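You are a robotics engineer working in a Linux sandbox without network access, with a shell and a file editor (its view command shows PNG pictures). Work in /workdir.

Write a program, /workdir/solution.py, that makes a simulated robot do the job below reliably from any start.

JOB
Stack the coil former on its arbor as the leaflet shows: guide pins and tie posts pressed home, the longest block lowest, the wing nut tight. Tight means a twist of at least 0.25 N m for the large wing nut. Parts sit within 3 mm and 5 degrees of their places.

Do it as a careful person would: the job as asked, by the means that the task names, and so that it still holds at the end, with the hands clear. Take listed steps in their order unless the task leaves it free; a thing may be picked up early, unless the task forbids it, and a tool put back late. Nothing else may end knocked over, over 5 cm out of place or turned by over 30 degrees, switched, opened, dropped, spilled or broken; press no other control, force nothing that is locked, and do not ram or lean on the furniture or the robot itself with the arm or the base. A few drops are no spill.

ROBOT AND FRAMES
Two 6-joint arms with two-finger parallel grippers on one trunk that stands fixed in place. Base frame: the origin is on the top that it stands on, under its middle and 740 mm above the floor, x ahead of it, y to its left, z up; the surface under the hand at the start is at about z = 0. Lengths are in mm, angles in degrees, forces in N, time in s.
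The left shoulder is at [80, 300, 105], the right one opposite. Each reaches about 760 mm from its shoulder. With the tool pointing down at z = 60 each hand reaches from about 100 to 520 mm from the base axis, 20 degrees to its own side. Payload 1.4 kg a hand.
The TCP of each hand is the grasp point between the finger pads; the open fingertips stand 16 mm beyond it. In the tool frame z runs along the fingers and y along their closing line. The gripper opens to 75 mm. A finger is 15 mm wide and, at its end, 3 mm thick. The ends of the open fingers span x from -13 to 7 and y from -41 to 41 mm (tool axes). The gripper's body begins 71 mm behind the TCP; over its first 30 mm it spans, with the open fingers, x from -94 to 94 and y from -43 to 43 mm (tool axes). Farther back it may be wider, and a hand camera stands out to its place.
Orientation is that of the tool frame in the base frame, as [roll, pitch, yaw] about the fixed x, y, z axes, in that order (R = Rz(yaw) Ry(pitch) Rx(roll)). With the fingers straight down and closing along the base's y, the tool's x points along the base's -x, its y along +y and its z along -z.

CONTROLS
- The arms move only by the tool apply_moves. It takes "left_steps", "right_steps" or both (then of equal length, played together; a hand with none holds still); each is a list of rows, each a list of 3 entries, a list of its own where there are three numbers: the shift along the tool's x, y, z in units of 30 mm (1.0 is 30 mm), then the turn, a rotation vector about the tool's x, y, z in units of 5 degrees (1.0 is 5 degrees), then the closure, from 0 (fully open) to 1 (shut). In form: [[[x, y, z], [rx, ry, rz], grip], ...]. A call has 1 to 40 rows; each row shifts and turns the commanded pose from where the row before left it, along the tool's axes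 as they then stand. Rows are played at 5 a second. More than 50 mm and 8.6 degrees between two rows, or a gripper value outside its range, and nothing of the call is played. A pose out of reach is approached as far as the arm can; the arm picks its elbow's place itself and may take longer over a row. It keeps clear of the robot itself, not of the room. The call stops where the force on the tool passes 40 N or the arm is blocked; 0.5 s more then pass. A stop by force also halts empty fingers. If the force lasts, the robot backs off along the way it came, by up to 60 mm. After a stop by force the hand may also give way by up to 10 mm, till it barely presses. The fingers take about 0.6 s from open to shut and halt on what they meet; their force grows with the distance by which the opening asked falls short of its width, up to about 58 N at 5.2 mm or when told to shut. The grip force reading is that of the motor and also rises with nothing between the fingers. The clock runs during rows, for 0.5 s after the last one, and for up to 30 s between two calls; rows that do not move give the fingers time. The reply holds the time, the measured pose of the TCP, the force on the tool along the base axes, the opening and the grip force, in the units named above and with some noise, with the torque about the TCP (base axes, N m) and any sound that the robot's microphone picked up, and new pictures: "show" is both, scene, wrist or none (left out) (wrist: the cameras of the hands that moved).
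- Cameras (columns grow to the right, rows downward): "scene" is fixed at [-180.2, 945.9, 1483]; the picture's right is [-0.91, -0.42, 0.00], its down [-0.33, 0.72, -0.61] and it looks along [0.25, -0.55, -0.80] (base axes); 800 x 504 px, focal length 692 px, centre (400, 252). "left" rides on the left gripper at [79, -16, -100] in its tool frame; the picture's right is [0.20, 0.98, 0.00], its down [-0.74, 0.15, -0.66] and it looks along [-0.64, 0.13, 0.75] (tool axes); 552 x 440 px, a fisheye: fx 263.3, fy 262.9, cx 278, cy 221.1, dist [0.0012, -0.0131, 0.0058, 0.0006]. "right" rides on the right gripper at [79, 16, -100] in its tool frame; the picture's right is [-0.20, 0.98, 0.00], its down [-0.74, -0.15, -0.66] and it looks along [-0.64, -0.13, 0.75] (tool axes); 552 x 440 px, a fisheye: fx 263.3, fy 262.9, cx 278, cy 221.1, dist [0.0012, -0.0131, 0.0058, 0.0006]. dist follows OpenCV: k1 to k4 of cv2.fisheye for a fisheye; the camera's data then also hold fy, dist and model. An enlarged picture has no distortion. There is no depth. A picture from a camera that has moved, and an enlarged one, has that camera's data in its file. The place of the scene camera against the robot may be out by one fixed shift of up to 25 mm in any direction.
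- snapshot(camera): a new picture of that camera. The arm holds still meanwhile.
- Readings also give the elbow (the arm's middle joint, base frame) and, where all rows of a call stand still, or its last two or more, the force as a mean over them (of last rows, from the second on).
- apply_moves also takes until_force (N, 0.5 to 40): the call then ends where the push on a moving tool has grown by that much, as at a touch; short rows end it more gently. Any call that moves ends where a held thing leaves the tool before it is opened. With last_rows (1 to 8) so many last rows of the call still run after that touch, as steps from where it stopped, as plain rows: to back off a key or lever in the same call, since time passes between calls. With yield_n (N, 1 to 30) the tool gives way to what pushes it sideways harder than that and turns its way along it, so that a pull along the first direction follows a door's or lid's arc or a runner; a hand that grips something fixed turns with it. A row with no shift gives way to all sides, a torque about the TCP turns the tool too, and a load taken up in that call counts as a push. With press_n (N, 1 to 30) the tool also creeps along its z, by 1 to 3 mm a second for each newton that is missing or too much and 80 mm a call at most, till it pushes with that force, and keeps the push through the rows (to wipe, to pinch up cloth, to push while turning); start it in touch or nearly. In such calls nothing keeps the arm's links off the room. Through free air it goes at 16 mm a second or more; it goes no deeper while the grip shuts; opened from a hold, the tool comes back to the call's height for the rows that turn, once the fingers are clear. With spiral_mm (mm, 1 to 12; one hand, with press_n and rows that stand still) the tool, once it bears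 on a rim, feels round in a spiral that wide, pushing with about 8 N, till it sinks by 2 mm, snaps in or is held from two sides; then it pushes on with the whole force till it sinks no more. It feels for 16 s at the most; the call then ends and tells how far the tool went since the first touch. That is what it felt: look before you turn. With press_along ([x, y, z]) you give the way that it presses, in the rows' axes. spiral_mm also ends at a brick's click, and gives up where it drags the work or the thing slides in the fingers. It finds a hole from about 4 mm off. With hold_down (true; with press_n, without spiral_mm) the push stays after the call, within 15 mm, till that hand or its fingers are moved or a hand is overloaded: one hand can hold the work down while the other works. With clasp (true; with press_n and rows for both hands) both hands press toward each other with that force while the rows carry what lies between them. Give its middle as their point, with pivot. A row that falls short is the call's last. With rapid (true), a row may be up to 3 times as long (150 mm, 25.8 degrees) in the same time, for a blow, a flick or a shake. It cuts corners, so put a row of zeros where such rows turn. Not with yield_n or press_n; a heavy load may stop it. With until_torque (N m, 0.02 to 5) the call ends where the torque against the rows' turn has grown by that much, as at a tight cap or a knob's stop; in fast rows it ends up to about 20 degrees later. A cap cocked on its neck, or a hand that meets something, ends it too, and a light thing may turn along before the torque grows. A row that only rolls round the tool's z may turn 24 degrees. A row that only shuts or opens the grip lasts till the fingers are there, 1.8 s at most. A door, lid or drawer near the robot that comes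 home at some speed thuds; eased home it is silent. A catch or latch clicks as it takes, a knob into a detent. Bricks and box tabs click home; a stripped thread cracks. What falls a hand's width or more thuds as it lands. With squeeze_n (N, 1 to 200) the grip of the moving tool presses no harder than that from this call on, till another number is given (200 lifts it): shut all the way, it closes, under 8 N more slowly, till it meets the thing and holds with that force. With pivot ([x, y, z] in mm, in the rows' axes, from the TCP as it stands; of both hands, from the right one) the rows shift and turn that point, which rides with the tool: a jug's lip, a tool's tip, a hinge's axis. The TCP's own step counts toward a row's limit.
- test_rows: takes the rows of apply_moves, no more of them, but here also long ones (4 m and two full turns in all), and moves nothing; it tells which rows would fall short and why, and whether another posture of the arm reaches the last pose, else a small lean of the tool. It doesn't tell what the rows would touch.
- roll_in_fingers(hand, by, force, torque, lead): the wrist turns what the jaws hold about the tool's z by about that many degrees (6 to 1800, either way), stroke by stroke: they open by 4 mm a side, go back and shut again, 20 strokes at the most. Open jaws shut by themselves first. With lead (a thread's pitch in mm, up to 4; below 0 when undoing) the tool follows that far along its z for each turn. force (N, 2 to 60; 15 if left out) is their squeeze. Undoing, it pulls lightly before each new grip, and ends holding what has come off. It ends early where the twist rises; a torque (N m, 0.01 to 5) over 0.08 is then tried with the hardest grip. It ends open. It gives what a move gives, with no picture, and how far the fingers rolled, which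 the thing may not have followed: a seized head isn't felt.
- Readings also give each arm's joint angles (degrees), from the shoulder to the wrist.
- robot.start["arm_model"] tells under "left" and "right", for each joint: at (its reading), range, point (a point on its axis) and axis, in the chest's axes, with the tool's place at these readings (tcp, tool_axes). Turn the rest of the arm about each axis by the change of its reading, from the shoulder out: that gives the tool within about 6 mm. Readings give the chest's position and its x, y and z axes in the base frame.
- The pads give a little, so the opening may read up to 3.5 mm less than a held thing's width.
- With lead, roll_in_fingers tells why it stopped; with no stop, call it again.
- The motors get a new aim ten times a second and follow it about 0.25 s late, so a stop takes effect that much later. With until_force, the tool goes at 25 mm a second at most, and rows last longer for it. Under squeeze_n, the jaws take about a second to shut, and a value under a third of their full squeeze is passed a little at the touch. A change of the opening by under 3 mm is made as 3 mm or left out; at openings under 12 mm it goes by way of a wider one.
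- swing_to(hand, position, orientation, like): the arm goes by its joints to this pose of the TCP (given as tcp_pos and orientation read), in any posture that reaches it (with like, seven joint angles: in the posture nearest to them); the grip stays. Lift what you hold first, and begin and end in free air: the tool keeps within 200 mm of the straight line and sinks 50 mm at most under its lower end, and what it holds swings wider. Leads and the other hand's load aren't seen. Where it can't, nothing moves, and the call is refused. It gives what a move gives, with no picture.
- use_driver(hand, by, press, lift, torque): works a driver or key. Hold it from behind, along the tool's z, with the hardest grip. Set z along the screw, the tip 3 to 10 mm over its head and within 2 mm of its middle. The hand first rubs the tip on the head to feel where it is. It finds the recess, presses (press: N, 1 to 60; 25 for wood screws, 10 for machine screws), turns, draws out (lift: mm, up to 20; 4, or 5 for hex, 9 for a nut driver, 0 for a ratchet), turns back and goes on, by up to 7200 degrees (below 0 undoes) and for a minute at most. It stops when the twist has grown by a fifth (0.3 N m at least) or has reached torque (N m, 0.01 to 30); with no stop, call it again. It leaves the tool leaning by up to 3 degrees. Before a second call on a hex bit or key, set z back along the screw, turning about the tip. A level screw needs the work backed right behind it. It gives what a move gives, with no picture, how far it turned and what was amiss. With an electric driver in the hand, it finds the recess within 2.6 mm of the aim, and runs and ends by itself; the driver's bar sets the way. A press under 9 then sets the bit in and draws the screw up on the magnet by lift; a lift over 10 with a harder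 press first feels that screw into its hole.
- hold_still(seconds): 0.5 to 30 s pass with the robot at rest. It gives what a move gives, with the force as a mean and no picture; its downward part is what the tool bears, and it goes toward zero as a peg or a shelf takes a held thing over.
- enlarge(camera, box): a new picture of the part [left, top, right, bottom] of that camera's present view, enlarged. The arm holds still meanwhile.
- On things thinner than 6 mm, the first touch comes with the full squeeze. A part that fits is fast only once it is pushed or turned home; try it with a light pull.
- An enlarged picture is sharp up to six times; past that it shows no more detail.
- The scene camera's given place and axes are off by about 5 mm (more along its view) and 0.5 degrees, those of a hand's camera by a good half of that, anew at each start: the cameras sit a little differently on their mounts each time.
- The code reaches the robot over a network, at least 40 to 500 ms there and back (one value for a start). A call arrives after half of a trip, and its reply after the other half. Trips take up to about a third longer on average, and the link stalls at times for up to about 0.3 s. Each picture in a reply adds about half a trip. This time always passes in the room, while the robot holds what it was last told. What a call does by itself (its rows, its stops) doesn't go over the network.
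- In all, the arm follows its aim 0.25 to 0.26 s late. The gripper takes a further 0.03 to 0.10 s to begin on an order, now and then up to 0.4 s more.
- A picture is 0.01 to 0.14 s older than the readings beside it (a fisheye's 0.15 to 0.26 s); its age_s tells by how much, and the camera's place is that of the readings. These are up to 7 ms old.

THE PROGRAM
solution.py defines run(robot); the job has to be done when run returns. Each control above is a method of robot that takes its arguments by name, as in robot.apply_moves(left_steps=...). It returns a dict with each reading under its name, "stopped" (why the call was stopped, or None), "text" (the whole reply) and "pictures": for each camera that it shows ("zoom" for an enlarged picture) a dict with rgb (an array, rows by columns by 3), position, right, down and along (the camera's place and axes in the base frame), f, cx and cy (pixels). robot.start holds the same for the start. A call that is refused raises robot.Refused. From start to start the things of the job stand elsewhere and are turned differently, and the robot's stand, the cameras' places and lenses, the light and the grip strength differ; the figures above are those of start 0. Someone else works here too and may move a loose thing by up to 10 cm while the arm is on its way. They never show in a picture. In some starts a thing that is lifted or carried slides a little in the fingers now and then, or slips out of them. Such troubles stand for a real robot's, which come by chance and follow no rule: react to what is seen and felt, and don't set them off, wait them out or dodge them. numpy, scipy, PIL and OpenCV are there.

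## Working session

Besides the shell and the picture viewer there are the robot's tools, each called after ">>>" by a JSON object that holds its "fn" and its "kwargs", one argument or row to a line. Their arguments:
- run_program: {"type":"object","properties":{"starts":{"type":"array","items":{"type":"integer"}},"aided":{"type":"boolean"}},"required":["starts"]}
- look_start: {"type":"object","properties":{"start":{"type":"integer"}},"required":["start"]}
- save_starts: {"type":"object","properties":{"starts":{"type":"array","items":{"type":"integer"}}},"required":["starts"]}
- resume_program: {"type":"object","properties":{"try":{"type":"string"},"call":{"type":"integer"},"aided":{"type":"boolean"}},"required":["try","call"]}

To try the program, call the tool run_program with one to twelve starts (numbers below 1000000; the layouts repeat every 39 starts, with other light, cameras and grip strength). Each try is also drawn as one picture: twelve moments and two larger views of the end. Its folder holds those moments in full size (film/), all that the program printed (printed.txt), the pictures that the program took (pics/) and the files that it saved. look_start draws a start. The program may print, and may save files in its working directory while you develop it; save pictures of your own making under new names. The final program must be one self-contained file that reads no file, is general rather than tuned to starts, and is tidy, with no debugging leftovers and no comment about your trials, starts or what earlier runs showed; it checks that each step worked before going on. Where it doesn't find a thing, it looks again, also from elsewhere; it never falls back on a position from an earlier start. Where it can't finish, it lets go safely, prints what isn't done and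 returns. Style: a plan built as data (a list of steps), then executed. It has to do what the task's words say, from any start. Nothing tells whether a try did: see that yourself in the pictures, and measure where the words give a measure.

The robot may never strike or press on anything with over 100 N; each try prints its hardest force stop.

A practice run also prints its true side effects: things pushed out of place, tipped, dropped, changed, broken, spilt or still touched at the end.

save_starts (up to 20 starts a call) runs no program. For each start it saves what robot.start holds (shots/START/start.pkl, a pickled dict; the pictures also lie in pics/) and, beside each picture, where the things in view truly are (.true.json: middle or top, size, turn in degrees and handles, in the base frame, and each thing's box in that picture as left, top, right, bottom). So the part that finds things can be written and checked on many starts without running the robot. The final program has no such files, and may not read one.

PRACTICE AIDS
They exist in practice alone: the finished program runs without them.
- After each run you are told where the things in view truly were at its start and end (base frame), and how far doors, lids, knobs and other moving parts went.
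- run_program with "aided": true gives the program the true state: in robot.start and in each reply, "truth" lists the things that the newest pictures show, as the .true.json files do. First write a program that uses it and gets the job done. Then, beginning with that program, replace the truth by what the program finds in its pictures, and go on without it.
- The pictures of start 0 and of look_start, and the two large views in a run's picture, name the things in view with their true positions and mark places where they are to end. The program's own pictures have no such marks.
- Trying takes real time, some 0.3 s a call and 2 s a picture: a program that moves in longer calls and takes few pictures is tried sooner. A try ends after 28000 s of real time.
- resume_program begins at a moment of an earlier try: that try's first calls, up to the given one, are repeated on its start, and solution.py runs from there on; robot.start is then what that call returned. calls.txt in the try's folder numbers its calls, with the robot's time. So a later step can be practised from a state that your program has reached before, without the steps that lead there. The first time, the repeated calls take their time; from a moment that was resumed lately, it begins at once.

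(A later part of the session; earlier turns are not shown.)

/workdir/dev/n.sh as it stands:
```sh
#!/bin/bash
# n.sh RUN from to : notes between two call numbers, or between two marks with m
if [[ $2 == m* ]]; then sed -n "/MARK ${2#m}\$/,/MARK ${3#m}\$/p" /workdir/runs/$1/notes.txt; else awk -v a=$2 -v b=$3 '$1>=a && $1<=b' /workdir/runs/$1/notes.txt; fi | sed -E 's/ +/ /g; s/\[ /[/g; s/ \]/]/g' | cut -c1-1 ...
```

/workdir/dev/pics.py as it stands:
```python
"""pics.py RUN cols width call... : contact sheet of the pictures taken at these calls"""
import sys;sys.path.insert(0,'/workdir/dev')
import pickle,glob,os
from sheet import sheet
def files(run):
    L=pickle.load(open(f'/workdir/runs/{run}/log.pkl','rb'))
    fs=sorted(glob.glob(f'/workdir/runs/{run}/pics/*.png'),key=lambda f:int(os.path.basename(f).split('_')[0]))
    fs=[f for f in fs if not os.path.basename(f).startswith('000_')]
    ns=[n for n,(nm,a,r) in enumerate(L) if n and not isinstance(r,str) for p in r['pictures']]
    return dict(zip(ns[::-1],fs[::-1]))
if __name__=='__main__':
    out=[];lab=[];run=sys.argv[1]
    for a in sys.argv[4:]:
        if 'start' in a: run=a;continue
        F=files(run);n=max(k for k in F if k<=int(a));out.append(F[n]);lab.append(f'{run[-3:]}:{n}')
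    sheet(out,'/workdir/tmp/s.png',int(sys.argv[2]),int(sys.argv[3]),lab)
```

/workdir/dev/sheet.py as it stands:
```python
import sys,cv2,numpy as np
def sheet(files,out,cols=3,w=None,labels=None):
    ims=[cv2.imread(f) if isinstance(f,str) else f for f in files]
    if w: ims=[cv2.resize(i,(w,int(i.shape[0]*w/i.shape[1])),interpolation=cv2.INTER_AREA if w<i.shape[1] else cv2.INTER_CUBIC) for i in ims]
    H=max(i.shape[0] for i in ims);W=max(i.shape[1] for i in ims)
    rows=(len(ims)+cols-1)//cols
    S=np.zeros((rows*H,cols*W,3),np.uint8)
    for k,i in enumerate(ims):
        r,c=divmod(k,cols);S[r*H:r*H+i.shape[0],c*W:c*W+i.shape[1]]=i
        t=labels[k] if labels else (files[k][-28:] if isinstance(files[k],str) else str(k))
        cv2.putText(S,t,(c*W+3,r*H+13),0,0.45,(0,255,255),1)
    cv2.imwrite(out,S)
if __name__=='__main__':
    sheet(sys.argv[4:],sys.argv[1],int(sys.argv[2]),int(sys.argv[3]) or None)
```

>>> {"fn": "run_program", "kwargs": {
  "starts": [289,328,367,297,336,310,349,283,309,306,311,285]
}}

```text
start 289: the program ran to its end; ended at 596 s after 186 calls; force stops 0; side effects: none; picture: runs/030_start289/film.png
truly, at the start (base frame, mm): cheek plate middle [345.0, 313.0, 17.0], turned -4.0 degrees; red former block middle [529.0, -426.0, 6.0], turned 85.0 degrees; cheek plate middle [339.0, 226.0, 17.0], turned -4.0 degrees; yellow former block middle [324.0, -331.0, 6.0], turned 141.0 degrees; cheek plate middle [333.0, 138.0, 17.0], turned -4.0 degrees; green former block middle [367.0, -480.0, 6.0], turned -113.0 degrees; cheek plate middle [484.0, 304.0, 17.0], turned -4.0 degrees; blue former block middle [213.0, -201.0, 6.0], turned 58.0 degrees; cheek plate middle [478.0, 217.0, 17.0], turned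 -4.0 degrees; white former block middle [325.0, -219.0, 6.0], turned -29.0 degrees; cheek plate middle [473.0, 129.0, 17.0], turned -4.0 degrees; guide pin middle [407.0, -207.0, 59.0], turned -89.0 degrees; guide pin middle [457.0, -206.0, 59.0], turned -89.0 degrees; brass tie post middle [438.0, -45.0, 7.0], turned -78.0 degrees; brass tie post middle [570.0, -236.0, 7.0], turned 180.0 degrees; large wing nut middle [213.0, 136.0, 11.0], turned 42.0 degrees
truly, at the end (base frame, mm): cheek plate middle [345.0, 313.0, 17.0], turned -4.0 degrees; red former block middle [529.0, -426.0, 6.0], turned 85.0 degrees; cheek plate middle [339.0, 226.0, 17.0], turned -4.0 degrees; yellow former block middle [324.0, -331.0, 6.0], turned 141.0 degrees; cheek plate middle [333.0, 138.0, 17.0], turned -4.0 degrees; green former block middle [367.0, -480.0, 6.0], turned -113.0 degrees; cheek plate middle [484.0, 304.0, 17.0], turned -4.0 degrees; blue former block middle [213.0, -201.0, 6.0], turned 58.0 degrees; cheek plate middle [478.0, 217.0, 17.0], turned -4.0 degrees; white former block middle [325.0, -219.0, 6.0], turned -29.0 degrees; cheek plate middle [473.0, 129.0, 17.0], turned -4.0 degrees; guide pin middle [387.0, -56.0, 92.0], turned -87.0 degrees; guide pin middle [386.0, -15.0, 92.0], turned -179.0 degrees; brass tie post middle [431.0, -53.0, 6.0], turned 180.0 degrees; brass tie post middle [385.0, -105.0, 58.0], turned -169.0 degrees; large wing nut middle [213.0, 136.0, 11.0], turned 42.0 degrees
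186 595s TIME UP | setbacks 3 | wall 1819 cpu 419

start 328: the program ran to its end; ended at 599 s after 190 calls; force stops 0; side effects: none; picture: runs/030_start328/film.png
truly, at the start (base frame, mm): cheek plate middle [345.0, 313.0, 17.0], turned -4.0 degrees; red former block middle [529.0, -426.0, 6.0], turned 85.0 degrees; cheek plate middle [339.0, 226.0, 17.0], turned -4.0 degrees; yellow former block middle [324.0, -331.0, 6.0], turned 141.0 degrees; cheek plate middle [333.0, 138.0, 17.0], turned -4.0 degrees; green former block middle [367.0, -480.0, 6.0], turned -113.0 degrees; cheek plate middle [484.0, 304.0, 17.0], turned -4.0 degrees; blue former block middle [213.0, -201.0, 6.0], turned 58.0 degrees; cheek plate middle [478.0, 217.0, 17.0], turned -4.0 degrees; white former block middle [325.0, -219.0, 6.0], turned -29.0 degrees; cheek plate middle [473.0, 129.0, 17.0], turned -4.0 degrees; guide pin middle [407.0, -207.0, 59.0], turned -89.0 degrees; guide pin middle [457.0, -206.0, 59.0], turned -89.0 degrees; brass tie post middle [438.0, -45.0, 7.0], turned -78.0 degrees; brass tie post middle [570.0, -236.0, 7.0], turned 180.0 degrees; large wing nut middle [213.0, 136.0, 11.0], turned 42.0 degrees
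truly, at the end (base frame, mm): cheek plate middle [345.0, 313.0, 17.0], turned -4.0 degrees; red former block middle [529.0, -426.0, 6.0], turned 85.0 degrees; cheek plate middle [339.0, 226.0, 17.0], turned -4.0 degrees; yellow former block middle [324.0, -331.0, 6.0], turned 141.0 degrees; cheek plate middle [333.0, 138.0, 17.0], turned -4.0 degrees; green former block middle [367.0, -480.0, 6.0], turned -113.0 degrees; cheek plate middle [484.0, 304.0, 17.0], turned -4.0 degrees; blue former block middle [213.0, -201.0, 6.0], turned 58.0 degrees; cheek plate middle [478.0, 217.0, 17.0], turned -4.0 degrees; white former block middle [325.0, -219.0, 6.0], turned -29.0 degrees; cheek plate middle [473.0, 129.0, 17.0], turned -4.0 degrees; guide pin middle [384.0, -55.0, 92.0], turned -76.0 degrees; guide pin middle [386.0, -16.0, 92.0], turned -150.0 degrees; brass tie post middle [434.0, -47.0, 6.0], turned -173.0 degrees; brass tie post middle [384.0, -105.0, 58.0], turned 122.0 degrees; large wing nut middle [213.0, 136.0, 11.0], turned 42.0 degrees
190 599s TIME UP | setbacks 2 | wall 1826 cpu 414

start 367: the program ran to its end; ended at 525 s after 204 calls; force stops 0; side effects: none; picture: runs/030_start367/film.png
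truly, at the start (base frame, mm): cheek plate middle [345.0, 313.0, 17.0], turned -4.0 degrees; red former block middle [529.0, -426.0, 6.0], turned 85.0 degrees; cheek plate middle [339.0, 226.0, 17.0], turned -4.0 degrees; yellow former block middle [324.0, -331.0, 6.0], turned 141.0 degrees; cheek plate middle [333.0, 138.0, 17.0], turned -4.0 degrees; green former block middle [367.0, -480.0, 6.0], turned -113.0 degrees; cheek plate middle [484.0, 304.0, 17.0], turned -4.0 degrees; blue former block middle [213.0, -201.0, 6.0], turned 58.0 degrees; cheek plate middle [478.0, 217.0, 17.0], turned -4.0 degrees; white former block middle [325.0, -219.0, 6.0], turned -29.0 degrees; cheek plate middle [473.0, 129.0, 17.0], turned -4.0 degrees; guide pin middle [407.0, -207.0, 59.0], turned -89.0 degrees; guide pin middle [457.0, -206.0, 59.0], turned -89.0 degrees; brass tie post middle [438.0, -45.0, 7.0], turned -78.0 degrees; brass tie post middle [570.0, -236.0, 7.0], turned 180.0 degrees; large wing nut middle [213.0, 136.0, 11.0], turned 42.0 degrees
truly, at the end (base frame, mm): cheek plate middle [345.0, 313.0, 17.0], turned -4.0 degrees; red former block middle [529.0, -426.0, 6.0], turned 85.0 degrees; cheek plate middle [339.0, 226.0, 17.0], turned -4.0 degrees; yellow former block middle [324.0, -331.0, 6.0], turned 141.0 degrees; cheek plate middle [333.0, 138.0, 17.0], turned -4.0 degrees; green former block middle [367.0, -480.0, 6.0], turned -113.0 degrees; cheek plate middle [484.0, 304.0, 17.0], turned -4.0 degrees; blue former block middle [213.0, -201.0, 6.0], turned 58.0 degrees; cheek plate middle [478.0, 217.0, 17.0], turned -4.0 degrees; white former block middle [325.0, -219.0, 6.0], turned -29.0 degrees; cheek plate middle [473.0, 129.0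, 17.0], turned -4.0 degrees; guide pin middle [385.0, -55.0, 92.0], turned -16.0 degrees; guide pin middle [387.0, -17.0, 92.0], turned -121.0 degrees; brass tie post middle [435.0, -47.0, 6.0], turned -173.0 degrees; brass tie post middle [384.0, -105.0, 58.0], turned 140.0 degrees; large wing nut middle [213.0, 136.0, 11.0], turned 42.0 degrees
204 524s TIME UP | setbacks 3 | wall 1803 cpu 373

start 297: the program ran to its end; ended at 690 s after 201 calls; force stops 0; side effects: cf post0 is still touched; picture: runs/030_start297/film.png
truly, at the start (base frame, mm): cheek plate middle [306.0, 558.0, 17.0], turned 4.0 degrees; red former block middle [518.0, -144.0, 6.0], turned 73.0 degrees; cheek plate middle [313.0, 471.0, 17.0], turned 4.0 degrees; yellow former block middle [421.0, -283.0, 6.0], turned 163.0 degrees; cheek plate middle [320.0, 384.0, 17.0], turned 4.0 degrees; green former block middle [131.0, 51.0, 6.0], turned 27.0 degrees; cheek plate middle [445.0, 569.0, 17.0], turned 4.0 degrees; blue former block middle [212.0, -70.0, 6.0], turned -19.0 degrees; cheek plate middle [452.0, 482.0, 17.0], turned 4.0 degrees; white former block middle [389.0, -185.0, 6.0], turned -169.0 degrees; cheek plate middle [459.0, 394.0, 17.0], turned 4.0 degrees; guide pin middle [399.0, -28.0, 59.0], turned -103.0 degrees; guide pin middle [448.0, -39.0, 59.0], turned -103.0 degrees; brass tie post middle [335.0, 159.0, 7.0], turned 123.0 degrees; brass tie post middle [141.0, 385.0, 7.0], turned 15.0 degrees; large wing nut middle [295.0, -85.0, 11.0], turned -76.0 degrees
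truly, at the end (base frame, mm): cheek plate middle [306.0, 558.0, 17.0], turned 4.0 degrees; red former block middle [518.0, -144.0, 6.0], turned 73.0 degrees; cheek plate middle [313.0, 471.0, 17.0], turned 4.0 degrees; yellow former block middle [421.0, -283.0, 6.0], turned 163.0 degrees; cheek plate middle [320.0, 384.0, 17.0], turned 4.0 degrees; green former block middle [131.0, 51.0, 6.0], turned 27.0 degrees; cheek plate middle [445.0, 569.0, 17.0], turned 4.0 degrees; cheek plate middle [452.0, 482.0, 17.0], turned 4.0 degrees; white former block middle [389.0, -185.0, 6.0], turned -169.0 degrees; cheek plate middle [459.0, 394.0, 17.0], turned 4.0 degrees; guide pin middle [384.0, 145.0, 92.0], turned -33.0 degrees; guide pin middle [386.0, 185.0, 92.0], turned -154.0 degrees; brass tie post middle [391.0, 105.0, 68.0], turned -146.0 degrees; brass tie post middle [141.0, 385.0, 7.0], turned 15.0 degrees; large wing nut middle [295.0, -85.0, 11.0], turned -76.0 degrees; former arbor middle [385.0, 165.0, 86.0], turned -93.0 degrees
201 690s TIME UP | setbacks 3 | wall 1804 cpu 331

start 336: the program ran to its end; ended at 1025 s after 394 calls; force stops 0; side effects: none; picture: runs/030_start336/film.png
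truly, at the start (base frame, mm): cheek plate middle [306.0, 558.0, 17.0], turned 4.0 degrees; red former block middle [518.0, -144.0, 6.0], turned 73.0 degrees; cheek plate middle [313.0, 471.0, 17.0], turned 4.0 degrees; yellow former block middle [421.0, -283.0, 6.0], turned 163.0 degrees; cheek plate middle [320.0, 384.0, 17.0], turned 4.0 degrees; green former block middle [131.0, 51.0, 6.0], turned 27.0 degrees; cheek plate middle [445.0, 569.0, 17.0], turned 4.0 degrees; blue former block middle [212.0, -70.0, 6.0], turned -19.0 degrees; cheek plate middle [452.0, 482.0, 17.0], turned 4.0 degrees; white former block middle [389.0, -185.0, 6.0], turned -169.0 degrees; cheek plate middle [459.0, 394.0, 17.0], turned 4.0 degrees; guide pin middle [399.0, -28.0, 59.0], turned -103.0 degrees; guide pin middle [448.0, -39.0, 59.0], turned -103.0 degrees; brass tie post middle [335.0, 159.0, 7.0], turned 123.0 degrees; brass tie post middle [141.0, 385.0, 7.0], turned 15.0 degrees; large wing nut middle [295.0, -85.0, 11.0], turned -76.0 degrees
truly, at the end (base frame, mm): cheek plate middle [306.0, 558.0, 17.0], turned 4.0 degrees; red former block middle [518.0, -144.0, 6.0], turned 73.0 degrees; cheek plate middle [313.0, 471.0, 17.0], turned 4.0 degrees; yellow former block middle [421.0, -283.0, 6.0], turned 163.0 degrees; cheek plate middle [320.0, 384.0, 17.0], turned 4.0 degrees; green former block middle [131.0, 51.0, 6.0], turned 27.0 degrees; cheek plate middle [445.0, 569.0, 17.0], turned 4.0 degrees; blue former block middle [212.0, -70.0, 6.0], turned -19.0 degrees; cheek plate middle [452.0, 482.0, 17.0], turned 4.0 degrees; white former block middle [389.0, -185.0, 6.0], turned -169.0 degrees; cheek plate middle [459.0, 394.0, 17.0], turned 4.0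 degrees; guide pin middle [385.0, 145.0, 92.0], turned -75.0 degrees; guide pin middle [385.0, 185.0, 92.0], turned 178.0 degrees; brass tie post middle [345.0, 109.0, 6.0], turned -154.0 degrees; brass tie post middle [141.0, 385.0, 7.0], turned 15.0 degrees; large wing nut middle [295.0, -85.0, 11.0], turned -76.0 degrees
394 1024s TIME UP | setbacks 2 | wall 1817 cpu 326

start 310: the program ran to its end; ended at 856 s after 320 calls; force stops 0; side effects: none; picture: runs/030_start310/film.png
truly, at the start (base frame, mm): cheek plate middle [337.0, 347.0, 17.0], turned -12.0 degrees; red former block middle [419.0, -360.0, 6.0], turned -96.0 degrees; cheek plate middle [319.0, 261.0, 17.0], turned -12.0 degrees; yellow former block middle [319.0, -333.0, 6.0], turned -133.0 degrees; cheek plate middle [300.0, 176.0, 17.0], turned -12.0 degrees; green former block middle [542.0, -387.0, 6.0], turned -70.0 degrees; cheek plate middle [474.0, 317.0, 17.0], turned -12.0 degrees; blue former block middle [72.0, -165.0, 6.0], turned -178.0 degrees; cheek plate middle [455.0, 232.0, 17.0], turned -12.0 degrees; white former block middle [185.0, -110.0, 6.0], turned -110.0 degrees; cheek plate middle [437.0, 146.0, 17.0], turned -12.0 degrees; guide pin middle [331.0, -239.0, 59.0], turned -78.0 degrees; guide pin middle [380.0, -229.0, 59.0], turned -78.0 degrees; brass tie post middle [445.0, -10.0, 7.0], turned -42.0 degrees; brass tie post middle [128.0, -41.0, 7.0], turned -179.0 degrees; large wing nut middle [517.0, -115.0, 11.0], turned -32.0 degrees
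truly, at the end (base frame, mm): cheek plate middle [337.0, 347.0, 17.0], turned -12.0 degrees; red former block middle [419.0, -360.0, 6.0], turned -96.0 degrees; cheek plate middle [319.0, 261.0, 17.0], turned -12.0 degrees; yellow former block middle [319.0, -333.0, 6.0], turned -133.0 degrees; cheek plate middle [300.0, 176.0, 17.0], turned -12.0 degrees; green former block middle [542.0, -387.0, 6.0], turned -70.0 degrees; cheek plate middle [474.0, 317.0, 17.0], turned -12.0 degrees; blue former block middle [72.0, -165.0, 6.0], turned -178.0 degrees; cheek plate middle [455.0, 232.0, 17.0], turned -12.0 degrees; white former block middle [185.0, -110.0, 6.0], turned -110.0 degrees; cheek plate middle [437.0, 146.0, 17.0], turned -12.0 degrees; guide pin middle [384.0, -55.0, 92.0], turned -94.0 degrees; guide pin middle [386.0, -15.0, 92.0], turned -165.0 degrees; brass tie post middle [389.0, 35.0, 58.0], turned -178.0 degrees; brass tie post middle [381.0, -105.0, 58.0], turned -155.0 degrees; large wing nut middle [385.0, -35.0, 156.0], turned 163.0 degrees
319 851s The coil former is stacked and its nut is tight. | setbacks 1 | wall 1570 cpu 172

start 349: the program ran to its end; ended at 897 s after 334 calls; force stops 0; side effects: none; picture: runs/030_start349/film.png
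truly, at the start (base frame, mm): cheek plate middle [337.0, 347.0, 17.0], turned -12.0 degrees; red former block middle [419.0, -360.0, 6.0], turned -96.0 degrees; cheek plate middle [319.0, 261.0, 17.0], turned -12.0 degrees; yellow former block middle [319.0, -333.0, 6.0], turned -133.0 degrees; cheek plate middle [300.0, 176.0, 17.0], turned -12.0 degrees; green former block middle [542.0, -387.0, 6.0], turned -70.0 degrees; cheek plate middle [474.0, 317.0, 17.0], turned -12.0 degrees; blue former block middle [72.0, -165.0, 6.0], turned -178.0 degrees; cheek plate middle [455.0, 232.0, 17.0], turned -12.0 degrees; white former block middle [185.0, -110.0, 6.0], turned -110.0 degrees; cheek plate middle [437.0, 146.0, 17.0], turned -12.0 degrees; guide pin middle [331.0, -239.0, 59.0], turned -78.0 degrees; guide pin middle [380.0, -229.0, 59.0], turned -78.0 degrees; brass tie post middle [445.0, -10.0, 7.0], turned -42.0 degrees; brass tie post middle [128.0, -41.0, 7.0], turned -179.0 degrees; large wing nut middle [517.0, -115.0, 11.0], turned -32.0 degrees
truly, at the end (base frame, mm): cheek plate middle [337.0, 347.0, 17.0], turned -12.0 degrees; red former block middle [419.0, -360.0, 6.0], turned -96.0 degrees; cheek plate middle [319.0, 261.0, 17.0], turned -12.0 degrees; yellow former block middle [319.0, -333.0, 6.0], turned -133.0 degrees; cheek plate middle [300.0, 176.0, 17.0], turned -12.0 degrees; green former block middle [542.0, -387.0, 6.0], turned -70.0 degrees; cheek plate middle [474.0, 317.0, 17.0], turned -12.0 degrees; blue former block middle [72.0, -165.0, 6.0], turned -178.0 degrees; cheek plate middle [455.0, 232.0, 17.0], turned -12.0 degrees; cheek plate middle [437.0, 146.0, 17.0], turned -12.0 degrees; guide pin middle [384.0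, -55.0, 92.0], turned -78.0 degrees; guide pin middle [386.0, -15.0, 92.0], turned -153.0 degrees; brass tie post middle [389.0, 35.0, 58.0], turned 3.0 degrees; brass tie post middle [381.0, -105.0, 58.0], turned -142.0 degrees; large wing nut middle [385.0, -35.0, 156.0], turned 162.0 degrees; pin block middle [360.0, -233.0, 15.0], turned -79.0 degrees
333 892s The coil former is stacked and its nut is tight. | setbacks 1 | wall 1718 cpu 173

start 283: the program ran to its end; ended at 596 s after 210 calls; force stops 0; side effects: none; picture: runs/030_start283/film.png
truly, at the start (base frame, mm): cheek plate middle [340.0, 479.0, 17.0], turned -24.0 degrees; red former block middle [586.0, -325.0, 6.0], turned 129.0 degrees; cheek plate middle [304.0, 399.0, 17.0], turned -24.0 degrees; yellow former block middle [289.0, 139.0, 6.0], turned -132.0 degrees; cheek plate middle [268.0, 319.0, 17.0], turned -24.0 degrees; green former block middle [449.0, -123.0, 6.0], turned 28.0 degrees; cheek plate middle [468.0, 422.0, 17.0], turned -24.0 degrees; blue former block middle [265.0, -300.0, 6.0], turned 85.0 degrees; cheek plate middle [432.0, 342.0, 17.0], turned -24.0 degrees; white former block middle [256.0, -194.0, 6.0], turned 42.0 degrees; cheek plate middle [396.0, 262.0, 17.0], turned -24.0 degrees; guide pin middle [305.0, -112.0, 59.0], turned -90.0 degrees; guide pin middle [355.0, -111.0, 59.0], turned -90.0 degrees; brass tie post middle [321.0, -8.0, 7.0], turned -122.0 degrees; brass tie post middle [212.0, -330.0, 7.0], turned 84.0 degrees; large wing nut middle [482.0, 12.0, 11.0], turned 13.0 degrees
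truly, at the end (base frame, mm): cheek plate middle [340.0, 479.0, 17.0], turned -24.0 degrees; red former block middle [586.0, -325.0, 6.0], turned 129.0 degrees; cheek plate middle [304.0, 399.0, 17.0], turned -24.0 degrees; yellow former block middle [289.0, 139.0, 6.0], turned -132.0 degrees; cheek plate middle [268.0, 319.0, 17.0], turned -24.0 degrees; green former block middle [449.0, -123.0, 6.0], turned 28.0 degrees; cheek plate middle [468.0, 422.0, 17.0], turned -24.0 degrees; blue former block middle [265.0, -300.0, 6.0], turned 85.0 degrees; cheek plate middle [432.0, 342.0, 17.0], turned -24.0 degrees; white former block middle [256.0, -194.0, 6.0], turned 42.0 degrees; cheek plate middle [396.0, 262.0, 17.0], turned -24.0 degrees; guide pin middle [384.0, 44.0, 92.0], turned -61.0 degrees; guide pin middle [386.0, 86.0, 92.0], turned -150.0 degrees; brass tie post middle [364.0, -7.0, 7.0], turned 31.0 degrees; brass tie post middle [384.0, -5.0, 58.0], turned -75.0 degrees; large wing nut middle [482.0, 12.0, 11.0], turned 13.0 degrees
210 595s TIME UP | setbacks 4 | wall 1863 cpu 397

start 309: the program ran to its end; ended at 771 s after 293 calls; force stops 0; side effects: none; picture: runs/030_start309/film.png
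truly, at the start (base frame, mm): cheek plate middle [225.0, 266.0, 17.0], turned 32.0 degrees; red former block middle [525.0, -311.0, 6.0], turned -149.0 degrees; cheek plate middle [272.0, 192.0, 17.0], turned 32.0 degrees; yellow former block middle [179.0, -144.0, 6.0], turned 4.0 degrees; cheek plate middle [319.0, 118.0, 17.0], turned 32.0 degrees; green former block middle [384.0, -491.0, 6.0], turned 151.0 degrees; cheek plate middle [343.0, 341.0, 17.0], turned 32.0 degrees; blue former block middle [213.0, -247.0, 6.0], turned 94.0 degrees; cheek plate middle [390.0, 267.0, 17.0], turned 32.0 degrees; white former block middle [458.0, -40.0, 6.0], turned 92.0 degrees; cheek plate middle [437.0, 193.0, 17.0], turned 32.0 degrees; guide pin middle [348.0, -240.0, 59.0], turned -63.0 degrees; guide pin middle [393.0, -217.0, 59.0], turned -63.0 degrees; brass tie post middle [471.0, -202.0, 7.0], turned -34.0 degrees; brass tie post middle [421.0, -372.0, 7.0], turned -22.0 degrees; large wing nut middle [246.0, -20.0, 11.0], turned -128.0 degrees
truly, at the end (base frame, mm): cheek plate middle [225.0, 266.0, 17.0], turned 32.0 degrees; red former block middle [525.0, -311.0, 6.0], turned -149.0 degrees; cheek plate middle [272.0, 192.0, 17.0], turned 32.0 degrees; yellow former block middle [179.0, -144.0, 6.0], turned 4.0 degrees; cheek plate middle [319.0, 118.0, 17.0], turned 32.0 degrees; green former block middle [384.0, -491.0, 6.0], turned 151.0 degrees; cheek plate middle [343.0, 341.0, 17.0], turned 32.0 degrees; blue former block middle [213.0, -247.0, 6.0], turned 94.0 degrees; cheek plate middle [390.0, 267.0, 17.0], turned 32.0 degrees; white former block middle [523.0, -62.0, 6.0], turned 91.0 degrees; cheek plate middle [437.0, 193.0, 17.0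], turned 32.0 degrees; guide pin middle [385.0, -105.0, 92.0], turned -48.0 degrees; guide pin middle [386.0, -65.0, 92.0], turned -137.0 degrees; brass tie post middle [389.0, -15.0, 58.0], turned 99.0 degrees; brass tie post middle [381.0, -155.0, 58.0], turned -102.0 degrees; large wing nut middle [385.0, -85.0, 156.0], turned -153.0 degrees
292 767s The coil former is stacked and its nut is tight. | setbacks 1 | wall 1359 cpu 117

start 306: the program ran to its end; ended at 707 s after 296 calls; force stops 0; side effects: none; picture: runs/030_start306/film.png
truly, at the start (base frame, mm): cheek plate middle [306.0, 442.0, 17.0], turned -14.0 degrees; red former block middle [451.0, -409.0, 6.0], turned 107.0 degrees; cheek plate middle [284.0, 357.0, 17.0], turned -14.0 degrees; yellow former block middle [326.0, -108.0, 6.0], turned -127.0 degrees; cheek plate middle [263.0, 272.0, 17.0], turned -14.0 degrees; green former block middle [522.0, -183.0, 6.0], turned -30.0 degrees; cheek plate middle [441.0, 408.0, 17.0], turned -14.0 degrees; blue former block middle [90.0, -137.0, 6.0], turned 69.0 degrees; cheek plate middle [420.0, 322.0, 17.0], turned -14.0 degrees; white former block middle [411.0, -259.0, 6.0], turned -151.0 degrees; cheek plate middle [399.0, 237.0, 17.0], turned -14.0 degrees; guide pin middle [434.0, -86.0, 59.0], turned -96.0 degrees; guide pin middle [483.0, -91.0, 59.0], turned -96.0 degrees; brass tie post middle [274.0, 147.0, 7.0], turned 154.0 degrees; brass tie post middle [237.0, -281.0, 7.0], turned -161.0 degrees; large wing nut middle [457.0, 35.0, 11.0], turned -111.0 degrees
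truly, at the end (base frame, mm): cheek plate middle [306.0, 442.0, 17.0], turned -14.0 degrees; red former block middle [451.0, -409.0, 6.0], turned 107.0 degrees; cheek plate middle [284.0, 357.0, 17.0], turned -14.0 degrees; yellow former block middle [326.0, -108.0, 6.0], turned -127.0 degrees; cheek plate middle [263.0, 272.0, 17.0], turned -14.0 degrees; green former block middle [522.0, -183.0, 6.0], turned -30.0 degrees; cheek plate middle [441.0, 408.0, 17.0], turned -14.0 degrees; blue former block middle [90.0, -137.0, 6.0], turned 69.0 degrees; cheek plate middle [420.0, 322.0, 17.0], turned -14.0 degrees; white former block middle [411.0, -259.0, 6.0], turned -151.0 degrees; cheek plate middle [399.0, 237.0, 17.0], turned -14.0 degrees; guide pin middle [384.0, 45.0, 92.0], turned -93.0 degrees; guide pin middle [386.0, 85.0, 92.0], turned -152.0 degrees; brass tie post middle [389.0, 135.0, 58.0], turned 156.0 degrees; brass tie post middle [381.0, -5.0, 58.0], turned -98.0 degrees; large wing nut middle [385.0, 65.0, 156.0], turned 176.0 degrees
295 703s The coil former is stacked and its nut is tight. | setbacks 0 | wall 1246 cpu 104

start 311: the program ran to its end; ended at 799 s after 313 calls; force stops 0; side effects: none; picture: runs/030_start311/film.png
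truly, at the start (base frame, mm): cheek plate middle [319.0, 545.0, 17.0], turned -5.0 degrees; red former block middle [498.0, -168.0, 6.0], turned -44.0 degrees; cheek plate middle [312.0, 458.0, 17.0], turned -5.0 degrees; yellow former block middle [432.0, -274.0, 6.0], turned -21.0 degrees; cheek plate middle [304.0, 370.0, 17.0], turned -5.0 degrees; green former block middle [356.0, -30.0, 6.0], turned 65.0 degrees; cheek plate middle [459.0, 533.0, 17.0], turned -5.0 degrees; blue former block middle [202.0, -115.0, 6.0], turned 130.0 degrees; cheek plate middle [451.0, 445.0, 17.0], turned -5.0 degrees; white former block middle [266.0, -217.0, 6.0], turned -40.0 degrees; cheek plate middle [443.0, 358.0, 17.0], turned -5.0 degrees; guide pin middle [455.0, 64.0, 59.0], turned -98.0 degrees; guide pin middle [505.0, 56.0, 59.0], turned -98.0 degrees; brass tie post middle [248.0, 268.0, 7.0], turned -39.0 degrees; brass tie post middle [319.0, 138.0, 6.0], turned -48.0 degrees; large wing nut middle [133.0, 10.0, 11.0], turned -175.0 degrees
truly, at the end (base frame, mm): cheek plate middle [319.0, 545.0, 17.0], turned -5.0 degrees; red former block middle [498.0, -168.0, 6.0], turned -44.0 degrees; cheek plate middle [312.0, 458.0, 17.0], turned -5.0 degrees; yellow former block middle [432.0, -274.0, 6.0], turned -21.0 degrees; cheek plate middle [304.0, 370.0, 17.0], turned -5.0 degrees; green former block middle [356.0, -30.0, 6.0], turned 65.0 degrees; cheek plate middle [459.0, 533.0, 17.0], turned -5.0 degrees; blue former block middle [202.0, -115.0, 6.0], turned 130.0 degrees; cheek plate middle [451.0, 445.0, 17.0], turned -5.0 degrees; white former block middle [266.0, -217.0, 6.0], turned -40.0 degrees; cheek plate middle [443.0, 358.0, 17.0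], turned -5.0 degrees; guide pin middle [384.0, 145.0, 92.0], turned -62.0 degrees; guide pin middle [386.0, 185.0, 92.0], turned 176.0 degrees; brass tie post middle [389.0, 235.0, 58.0], turned 112.0 degrees; brass tie post middle [381.0, 95.0, 58.0], turned -104.0 degrees; large wing nut middle [385.0, 165.0, 156.0], turned 133.0 degrees
312 794s The coil former is stacked and its nut is tight. | setbacks 1 | wall 1711 cpu 222

start 285: the program ran to its end; ended at 959 s after 336 calls; force stops 0; side effects: none; picture: runs/030_start285/film.png
truly, at the start (base frame, mm): cheek plate middle [261.0, 375.0, 17.0], turned 12.0 degrees; red former block middle [420.0, -423.0, 6.0], turned 166.0 degrees; cheek plate middle [279.0, 289.0, 17.0], turned 12.0 degrees; yellow former block middle [472.0, -293.0, 6.0], turned 81.0 degrees; cheek plate middle [297.0, 203.0, 17.0], turned 12.0 degrees; green former block middle [455.0, -127.0, 6.0], turned 128.0 degrees; cheek plate middle [398.0, 404.0, 17.0], turned 12.0 degrees; blue former block middle [210.0, -171.0, 6.0], turned 130.0 degrees; cheek plate middle [416.0, 318.0, 17.0], turned 12.0 degrees; white former block middle [317.0, -232.0, 6.0], turned 153.0 degrees; cheek plate middle [434.0, 232.0, 17.0], turned 12.0 degrees; guide pin middle [318.0, -155.0, 59.0], turned -67.0 degrees; guide pin middle [364.0, -135.0, 59.0], turned -67.0 degrees; brass tie post middle [329.0, 65.0, 6.0], turned -138.0 degrees; brass tie post middle [219.0, -8.0, 7.0], turned -92.0 degrees; large wing nut middle [468.0, 92.0, 11.0], turned -37.0 degrees
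truly, at the end (base frame, mm): cheek plate middle [261.0, 375.0, 17.0], turned 12.0 degrees; red former block middle [420.0, -423.0, 6.0], turned 166.0 degrees; cheek plate middle [279.0, 289.0, 17.0], turned 12.0 degrees; yellow former block middle [472.0, -293.0, 6.0], turned 81.0 degrees; cheek plate middle [297.0, 203.0, 17.0], turned 12.0 degrees; green former block middle [455.0, -127.0, 6.0], turned 128.0 degrees; cheek plate middle [398.0, 404.0, 17.0], turned 12.0 degrees; blue former block middle [210.0, -171.0, 6.0], turned 130.0 degrees; cheek plate middle [416.0, 318.0, 17.0], turned 12.0 degrees; white former block middle [317.0, -232.0, 6.0], turned 153.0 degrees; cheek plate middle [434.0, 232.0, 17.0], turned 12.0 degrees; guide pin middle [384.0, -5.0, 92.0], turned 28.0 degrees; guide pin middle [386.0, 35.0, 92.0], turned -124.0 degrees; brass tie post middle [389.0, 85.0, 58.0], turned -166.0 degrees; brass tie post middle [381.0, -55.0, 58.0], turned -173.0 degrees; large wing nut middle [385.0, 15.0, 156.0], turned 17.0 degrees
335 955s The coil former is stacked and its nut is tight. | setbacks 1 | wall 1800 cpu 171
```

```bash
cd /workdir && cp -r src src_030 && for s in 289 328 367 297 336 283; do echo == $s; dev/n.sh 030_start$s mc m15 | grep -v "dip\|seated\|load\|placing\|HEARD\|rub" | head -32; done
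```

```text
== 289
99 239s MARK c
99 239s move out tie post right 3 at [452. -54. 10.] w 0 20 tilt 33 roll 15 skew 24
102 281s again 0.63 [4.9 -1.9 3.1 0.1 -0.4 0.]
103 286s torque [-0.03 -0.03 0.02] yaw 166.3 w 0.0 F [-0. -0. 2.]
104 289s torque [0. -0.03 -0.01] yaw 167.0 w 0.0 F [3. 1. 0.]
105 292s torque [0.01 0.02 0.] yaw 166.7 w 0.0 F [-0. 0. -1.]
107 293s again 0.22 False
107 293s Setback: the tie post is no longer where it was.
122 335s MARK 13
122 335s move out tie post right 12 at [579. -245. 4.] w 13 31.0 tilt 30 roll 0 skew 0
124 371s again 0.83 [0.1 -3.9 0.8 -0.2 -1. -0.]
132 394s again 0.81 [-1. -4.5 0.6 -0.9 -0.1 -0.]
132 394s put down at [183. -50. 6.]
132 394s choose tie post left 17 lean 60 [-11. 0. 37.] at [203. -43. 8.]
135 404s again 0.78 [0. 3.1 -8.5 0.6 -0. 0.]
156 454s MARK 14
156 454s Setback: no tie post lies within reach.
169 526s move out tie post right -5 at [449. -54. 5.] w 0 20 tilt 33 roll 15 skew 14
171 560s again 0.67 [3.1 -1.2 2.1 -0.3 -2.2 0.]
172 565s torque [-0.03 0.02 -0.01] yaw 168.3 w 0.0 F [0. -1. 2.]
173 569s torque [0. -0.02 -0.07] yaw 168.9 w 0.0 F [2. 1. 1.]
174 571s torque [0.05 -0.01 -0.01] yaw 168.4 w 0.0 F [-0. 0. -1.]
176 573s again 0.15 False
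176 573s Setback: the tie post is no longer where it was.
186 595s move out tie post right -11 at [446. -63. 5.] w 0 20 tilt 33 roll 15 skew 0
186 595s TIME UP
== 328
121 316s MARK c
121 316s move out tie post right -7 at [450. -57. 6.] w 0 20 tilt 33 roll 15 skew 24
124 357s again 0.67 [0.5 -3.5 4.6 -0.1 -0.4 -0.]
125 362s torque [-0.03 -0.02 0.04] yaw 166.5 w 0.0 F [-0. -1. 1.]
126 366s torque [-0.03 0. -0.01] yaw 166.6 w 0.0 F [3. 1. -0.]
127 368s torque [0. -0.03 0.01] yaw 166.2 w 0.0 F [-1. -0. -1.]
130 372s again 0.21 False
130 372s Setback: the tie post is no longer where it was.
152 436s move out tie post right -6 at [448. -55. 5.] w 0 20 tilt 33 roll 15 skew 10
154 473s again 0.7 [-0.6 -0.1 2.6 -0.2 -0.5 -0.]
155 476s torque [-0.02 0.01 -0.01] yaw 176.4 w 0.0 F [2. 1. 1.]
156 479s torque [-0.05 0. 0.01] yaw 176.6 w 0.0 F [-3. -1. -0.]
159 482s again 0.73 [0.2 -0. -1.2 0. -0.2 -0.]
159 482s shoved tie post [448. -53. 6.]
159 482s MARK 13
159 482s move out tie post right 12 at [582. -241. 6.] w 13 31.0 tilt 30 roll 0 skew 0
161 517s again 0.86 [0.8 -8.1 -2.9 -0.3 -0.3 -0.1]
169 540s again 0.86 [-1. 5.4 0.6 -0.2 -0. 0.]
169 540s put down at [183. -50. 6.]
169 540s choose tie post left 17 lean 60 [-11. 0. 37.] at [198. -35. 8.]
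172 551s again 0.79 [0.6 2.9 -6.8 0.5 -0.4 -0.]
190 599s MARK 14
190 599s Setback: no tie post lies within reach.
190 599s TIME UP
== 367
150 328s MARK c
150 328s move out tie post right -5 at [450. -51. 1.] w 0 20 tilt 33 roll 15 skew 24
153 370s again 0.64 [-4.9 -2. -1.1 0.1 0.1 -0.]
154 374s torque [0. 0.01 0.02] yaw 166.3 w 0.0 F [0. 0. 1.]
155 377s torque [-0.01 -0.02 -0.01] yaw 166.4 w 0.0 F [2. 1. -0.]
156 379s torque [0. -0.04 0.04] yaw 166.3 w 0.0 F [-0. -0. -1.]
158 381s again 0.17 False
158 381s Setback: the tie post is no longer where it was.
169 408s MARK 13
169 408s move out tie post right 12 at [583. -245. 5.] w 13 31.0 tilt 30 roll 0 skew 0
171 444s again 0.88 [0.9 -3.6 -3.1 -0.5 -0.1 0.]
180 467s again 0.83 [-1.1 1.2 -0.9 -0.4 -0.3 -0.]
180 467s put down at [183. -50. 6.]
180 467s choose tie post left 17 lean 55 [-10. 0. 36.] at [199. -39. 8.]
183 477s again 0.8 [-0.3 2.4 -8.8 0.6 0.1 -0.1]
204 524s MARK 14
204 524s Setback: no tie post lies within reach.
204 524s TIME UP
== 297
121 346s MARK c
121 346s move out tie post left 9 at [340. 170. 1.] w 0 20 tilt 15 roll 15 skew 9
124 385s again 0.72 [-3.2 1.3 9.6 0.9 -1.2 -0.]
124 385s Setback: the tie post lies otherwise than it did.
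125 389s move out tie post left 10 at [343. 161. 5.] w 0 20 tilt 33 roll 15 skew 5
127 422s again 0.77 [-1.6 1.4 0.8 0.2 -0.2 0.1]
128 426s torque [0.04 0.1 -0.03] yaw 14.9 w 0.0 F [-3. 2. 7.]
129 430s torque [-0.05 0. 0.] yaw 14.2 w 0.0 F [0. -2. 2.]
130 433s torque [0.01 -0.05 0.02] yaw 15.5 w 0.0 F [-0. -1. -2.]
132 435s again 0.28 False
132 435s Setback: the tie post is no longer where it was.
140 455s move out tie post left 11 at [343. 182. 5.] w 0 20 tilt 21 roll 15 skew 0
142 490s again 0.78 [-0.1 0.5 -0.2 0.2 -0.4 -0.]
143 495s torque [0.05 0.02 0.05] yaw 0.4 w 0.0 F [-2. 0. 4.]
144 499s torque [0.01 -0.04 0.04] yaw 0.1 w 0.0 F [1. -2. 2.]
145 502s torque [-0.04 -0.01 -0.03] yaw 1.0 w 0.0 F [0. -0. -1.]
147 503s again 0.26 False
147 503s Setback: the tie post is no longer where it was.
150 509s move out tie post left 6 at [351. 234. 5.] w 40 66.0 tilt 30 roll 0 skew 75
152 546s again 0.7 [-1.5 1.7 -3.5 -0.2 0.3 -0.]
160 571s again 0.73 [0.7 3.1 9.2 0.7 -0.8 -0.1]
160 571s put down at [310. 17. 6.]
160 571s MARK 13
160 571s choose tie post right 16 lean 60 [-11. 0. 37.] at [327. -7. 6.]
163 586s again 0.75 [-0.7 -9.2 -2.1 -1. -0.4 0.]
201 690s TIME UP
== 336
351 847s MARK c
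351 847s move out tie post right 8 at [342. 162. 5.] w 0 20 tilt 33 roll -15 skew 24
354 886s again 0.67 [-2.3 -1.3 0.8 0.9 -0.8 -0.]
355 890s torque [0. 0.07 0.04] yaw 164.5 w 0.0 F [-1. -1. 2.]
356 894s torque [-0.02 0.03 -0.02] yaw 164.8 w 0.0 F [1. 3. 1.]
357 896s torque [0.05 0. -0.02] yaw 164.6 w 0.0 F [0. 0. -1.]
360 898s again 0.22 False
360 898s Setback: the tie post is no longer where it was.
377 949s move out tie post left 6 at [345. 130. 5.] w 0 20 tilt 15 roll 15 skew 5
379 983s again 0.76 [-0.5 -0.4 -0.8 -0.2 -0.5 0.]
380 986s torque [-0.02 0.01 0.02] yaw -4.8 w 0.0 F [-3. -1. 8.]
381 990s torque [-0.04 0.04 -0.04] yaw -4.6 w 0.0 F [-3. 4. 3.]
382 992s torque [-0.06 -0.03 0.02] yaw -4.5 w 0.0 F [0. -0. -1.]
384 994s again 0.0 False
384 994s Setback: the tie post is no longer where it was.
394 1024s move out tie post left 6 at [352. 111. 5.] w 0 20 tilt 21 roll 15 skew 15
394 1024s TIME UP
== 283
143 324s MARK c
143 324s move out tie post left 13 at [326. -19. 6.] w 0 20 tilt 30 roll 0 skew 30
146 362s again 0.78 [-2. -2.3 1. -0.1 0.7 0.]
147 366s torque [0.05 0.03 0.] yaw -3.8 w 0.0 F [-1. 1. 1.]
148 370s torque [0.05 -0.03 0.] yaw -4.3 w 0.0 F [1. -2. 0.]
149 372s torque [-0.03 0.01 -0.03] yaw -3.6 w 0.0 F [-0. -0. -1.]
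151 373s again 0.25 False
151 373s Setback: the tie post is no longer where it was.
154 378s move out tie post left 15 at [338. 28. 6.] w 0 20 tilt 33 roll 15 skew 57
156 413s again 0.76 [-1.4 2.9 1.1 -0.6 -0.2 0.1]
157 416s torque [0.04 0.03 -0.01] yaw 25.6 w 0.0 F [-1. 1. 5.]
158 420s torque [0.03 0.03 -0.02] yaw 26.3 w 0.0 F [-3. 6. 6.]
159 423s torque [-0.01 -0.01 -0.02] yaw 25.7 w 0.0 F [0. 0. -1.]
161 424s again 0.14 False
161 424s Setback: the tie post is no longer where it was.
168 446s move out tie post left 1 at [357. -7. 6.] w 0 20 tilt 15 roll 15 skew 33
170 480s again 0.73 [-3. 3.5 0.8 -0.1 0.5 -0.]
171 484s torque [-0.02 0.05 -0.02] yaw -13.6 w 0.0 F [-1. -0. 2.]
172 488s torque [-0.01 -0.01 -0.02] yaw -13.1 w 0.0 F [-2. 3. -0.]
173 490s torque [0.01 -0.03 0.02] yaw -13.3 w 0.0 F [0. 0. -1.]
175 492s again 0.48 [0. -0. -0. -0. 0. 0.]
175 492s shoved tie post [390. -68. 10.]
175 492s MARK 13
175 492s choose tie post right 22 lean 60 [-11. 0. 37.] at [208. -336. 5.]
178 514s again 0.68 [-0.7 -8.9 -0.5 0.3 -0.4 0.]
195 552s MARK 14
195 552s move out tie post left 12 at [390. -68. 10.] w 13 31.0 tilt 15 roll 0 skew 0
198 563s again 0.05 False
198 563s Setback: the tie post is no longer where it was.
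210 595s move out tie post right -11 at [370. -18. 6.] w 40 66.0 tilt 45 roll 0 skew 75
210 595s TIME UP
```

```bash
cd /workdir && export OMP_NUM_THREADS=1 && python dev/pics.py 030_start289 4 400 102 107 171 176 030_start367 153 158 030_start297 127 132 030_start336 354 360 379 384 030_start283 146 151 156 161
```

```text
(no output)
```

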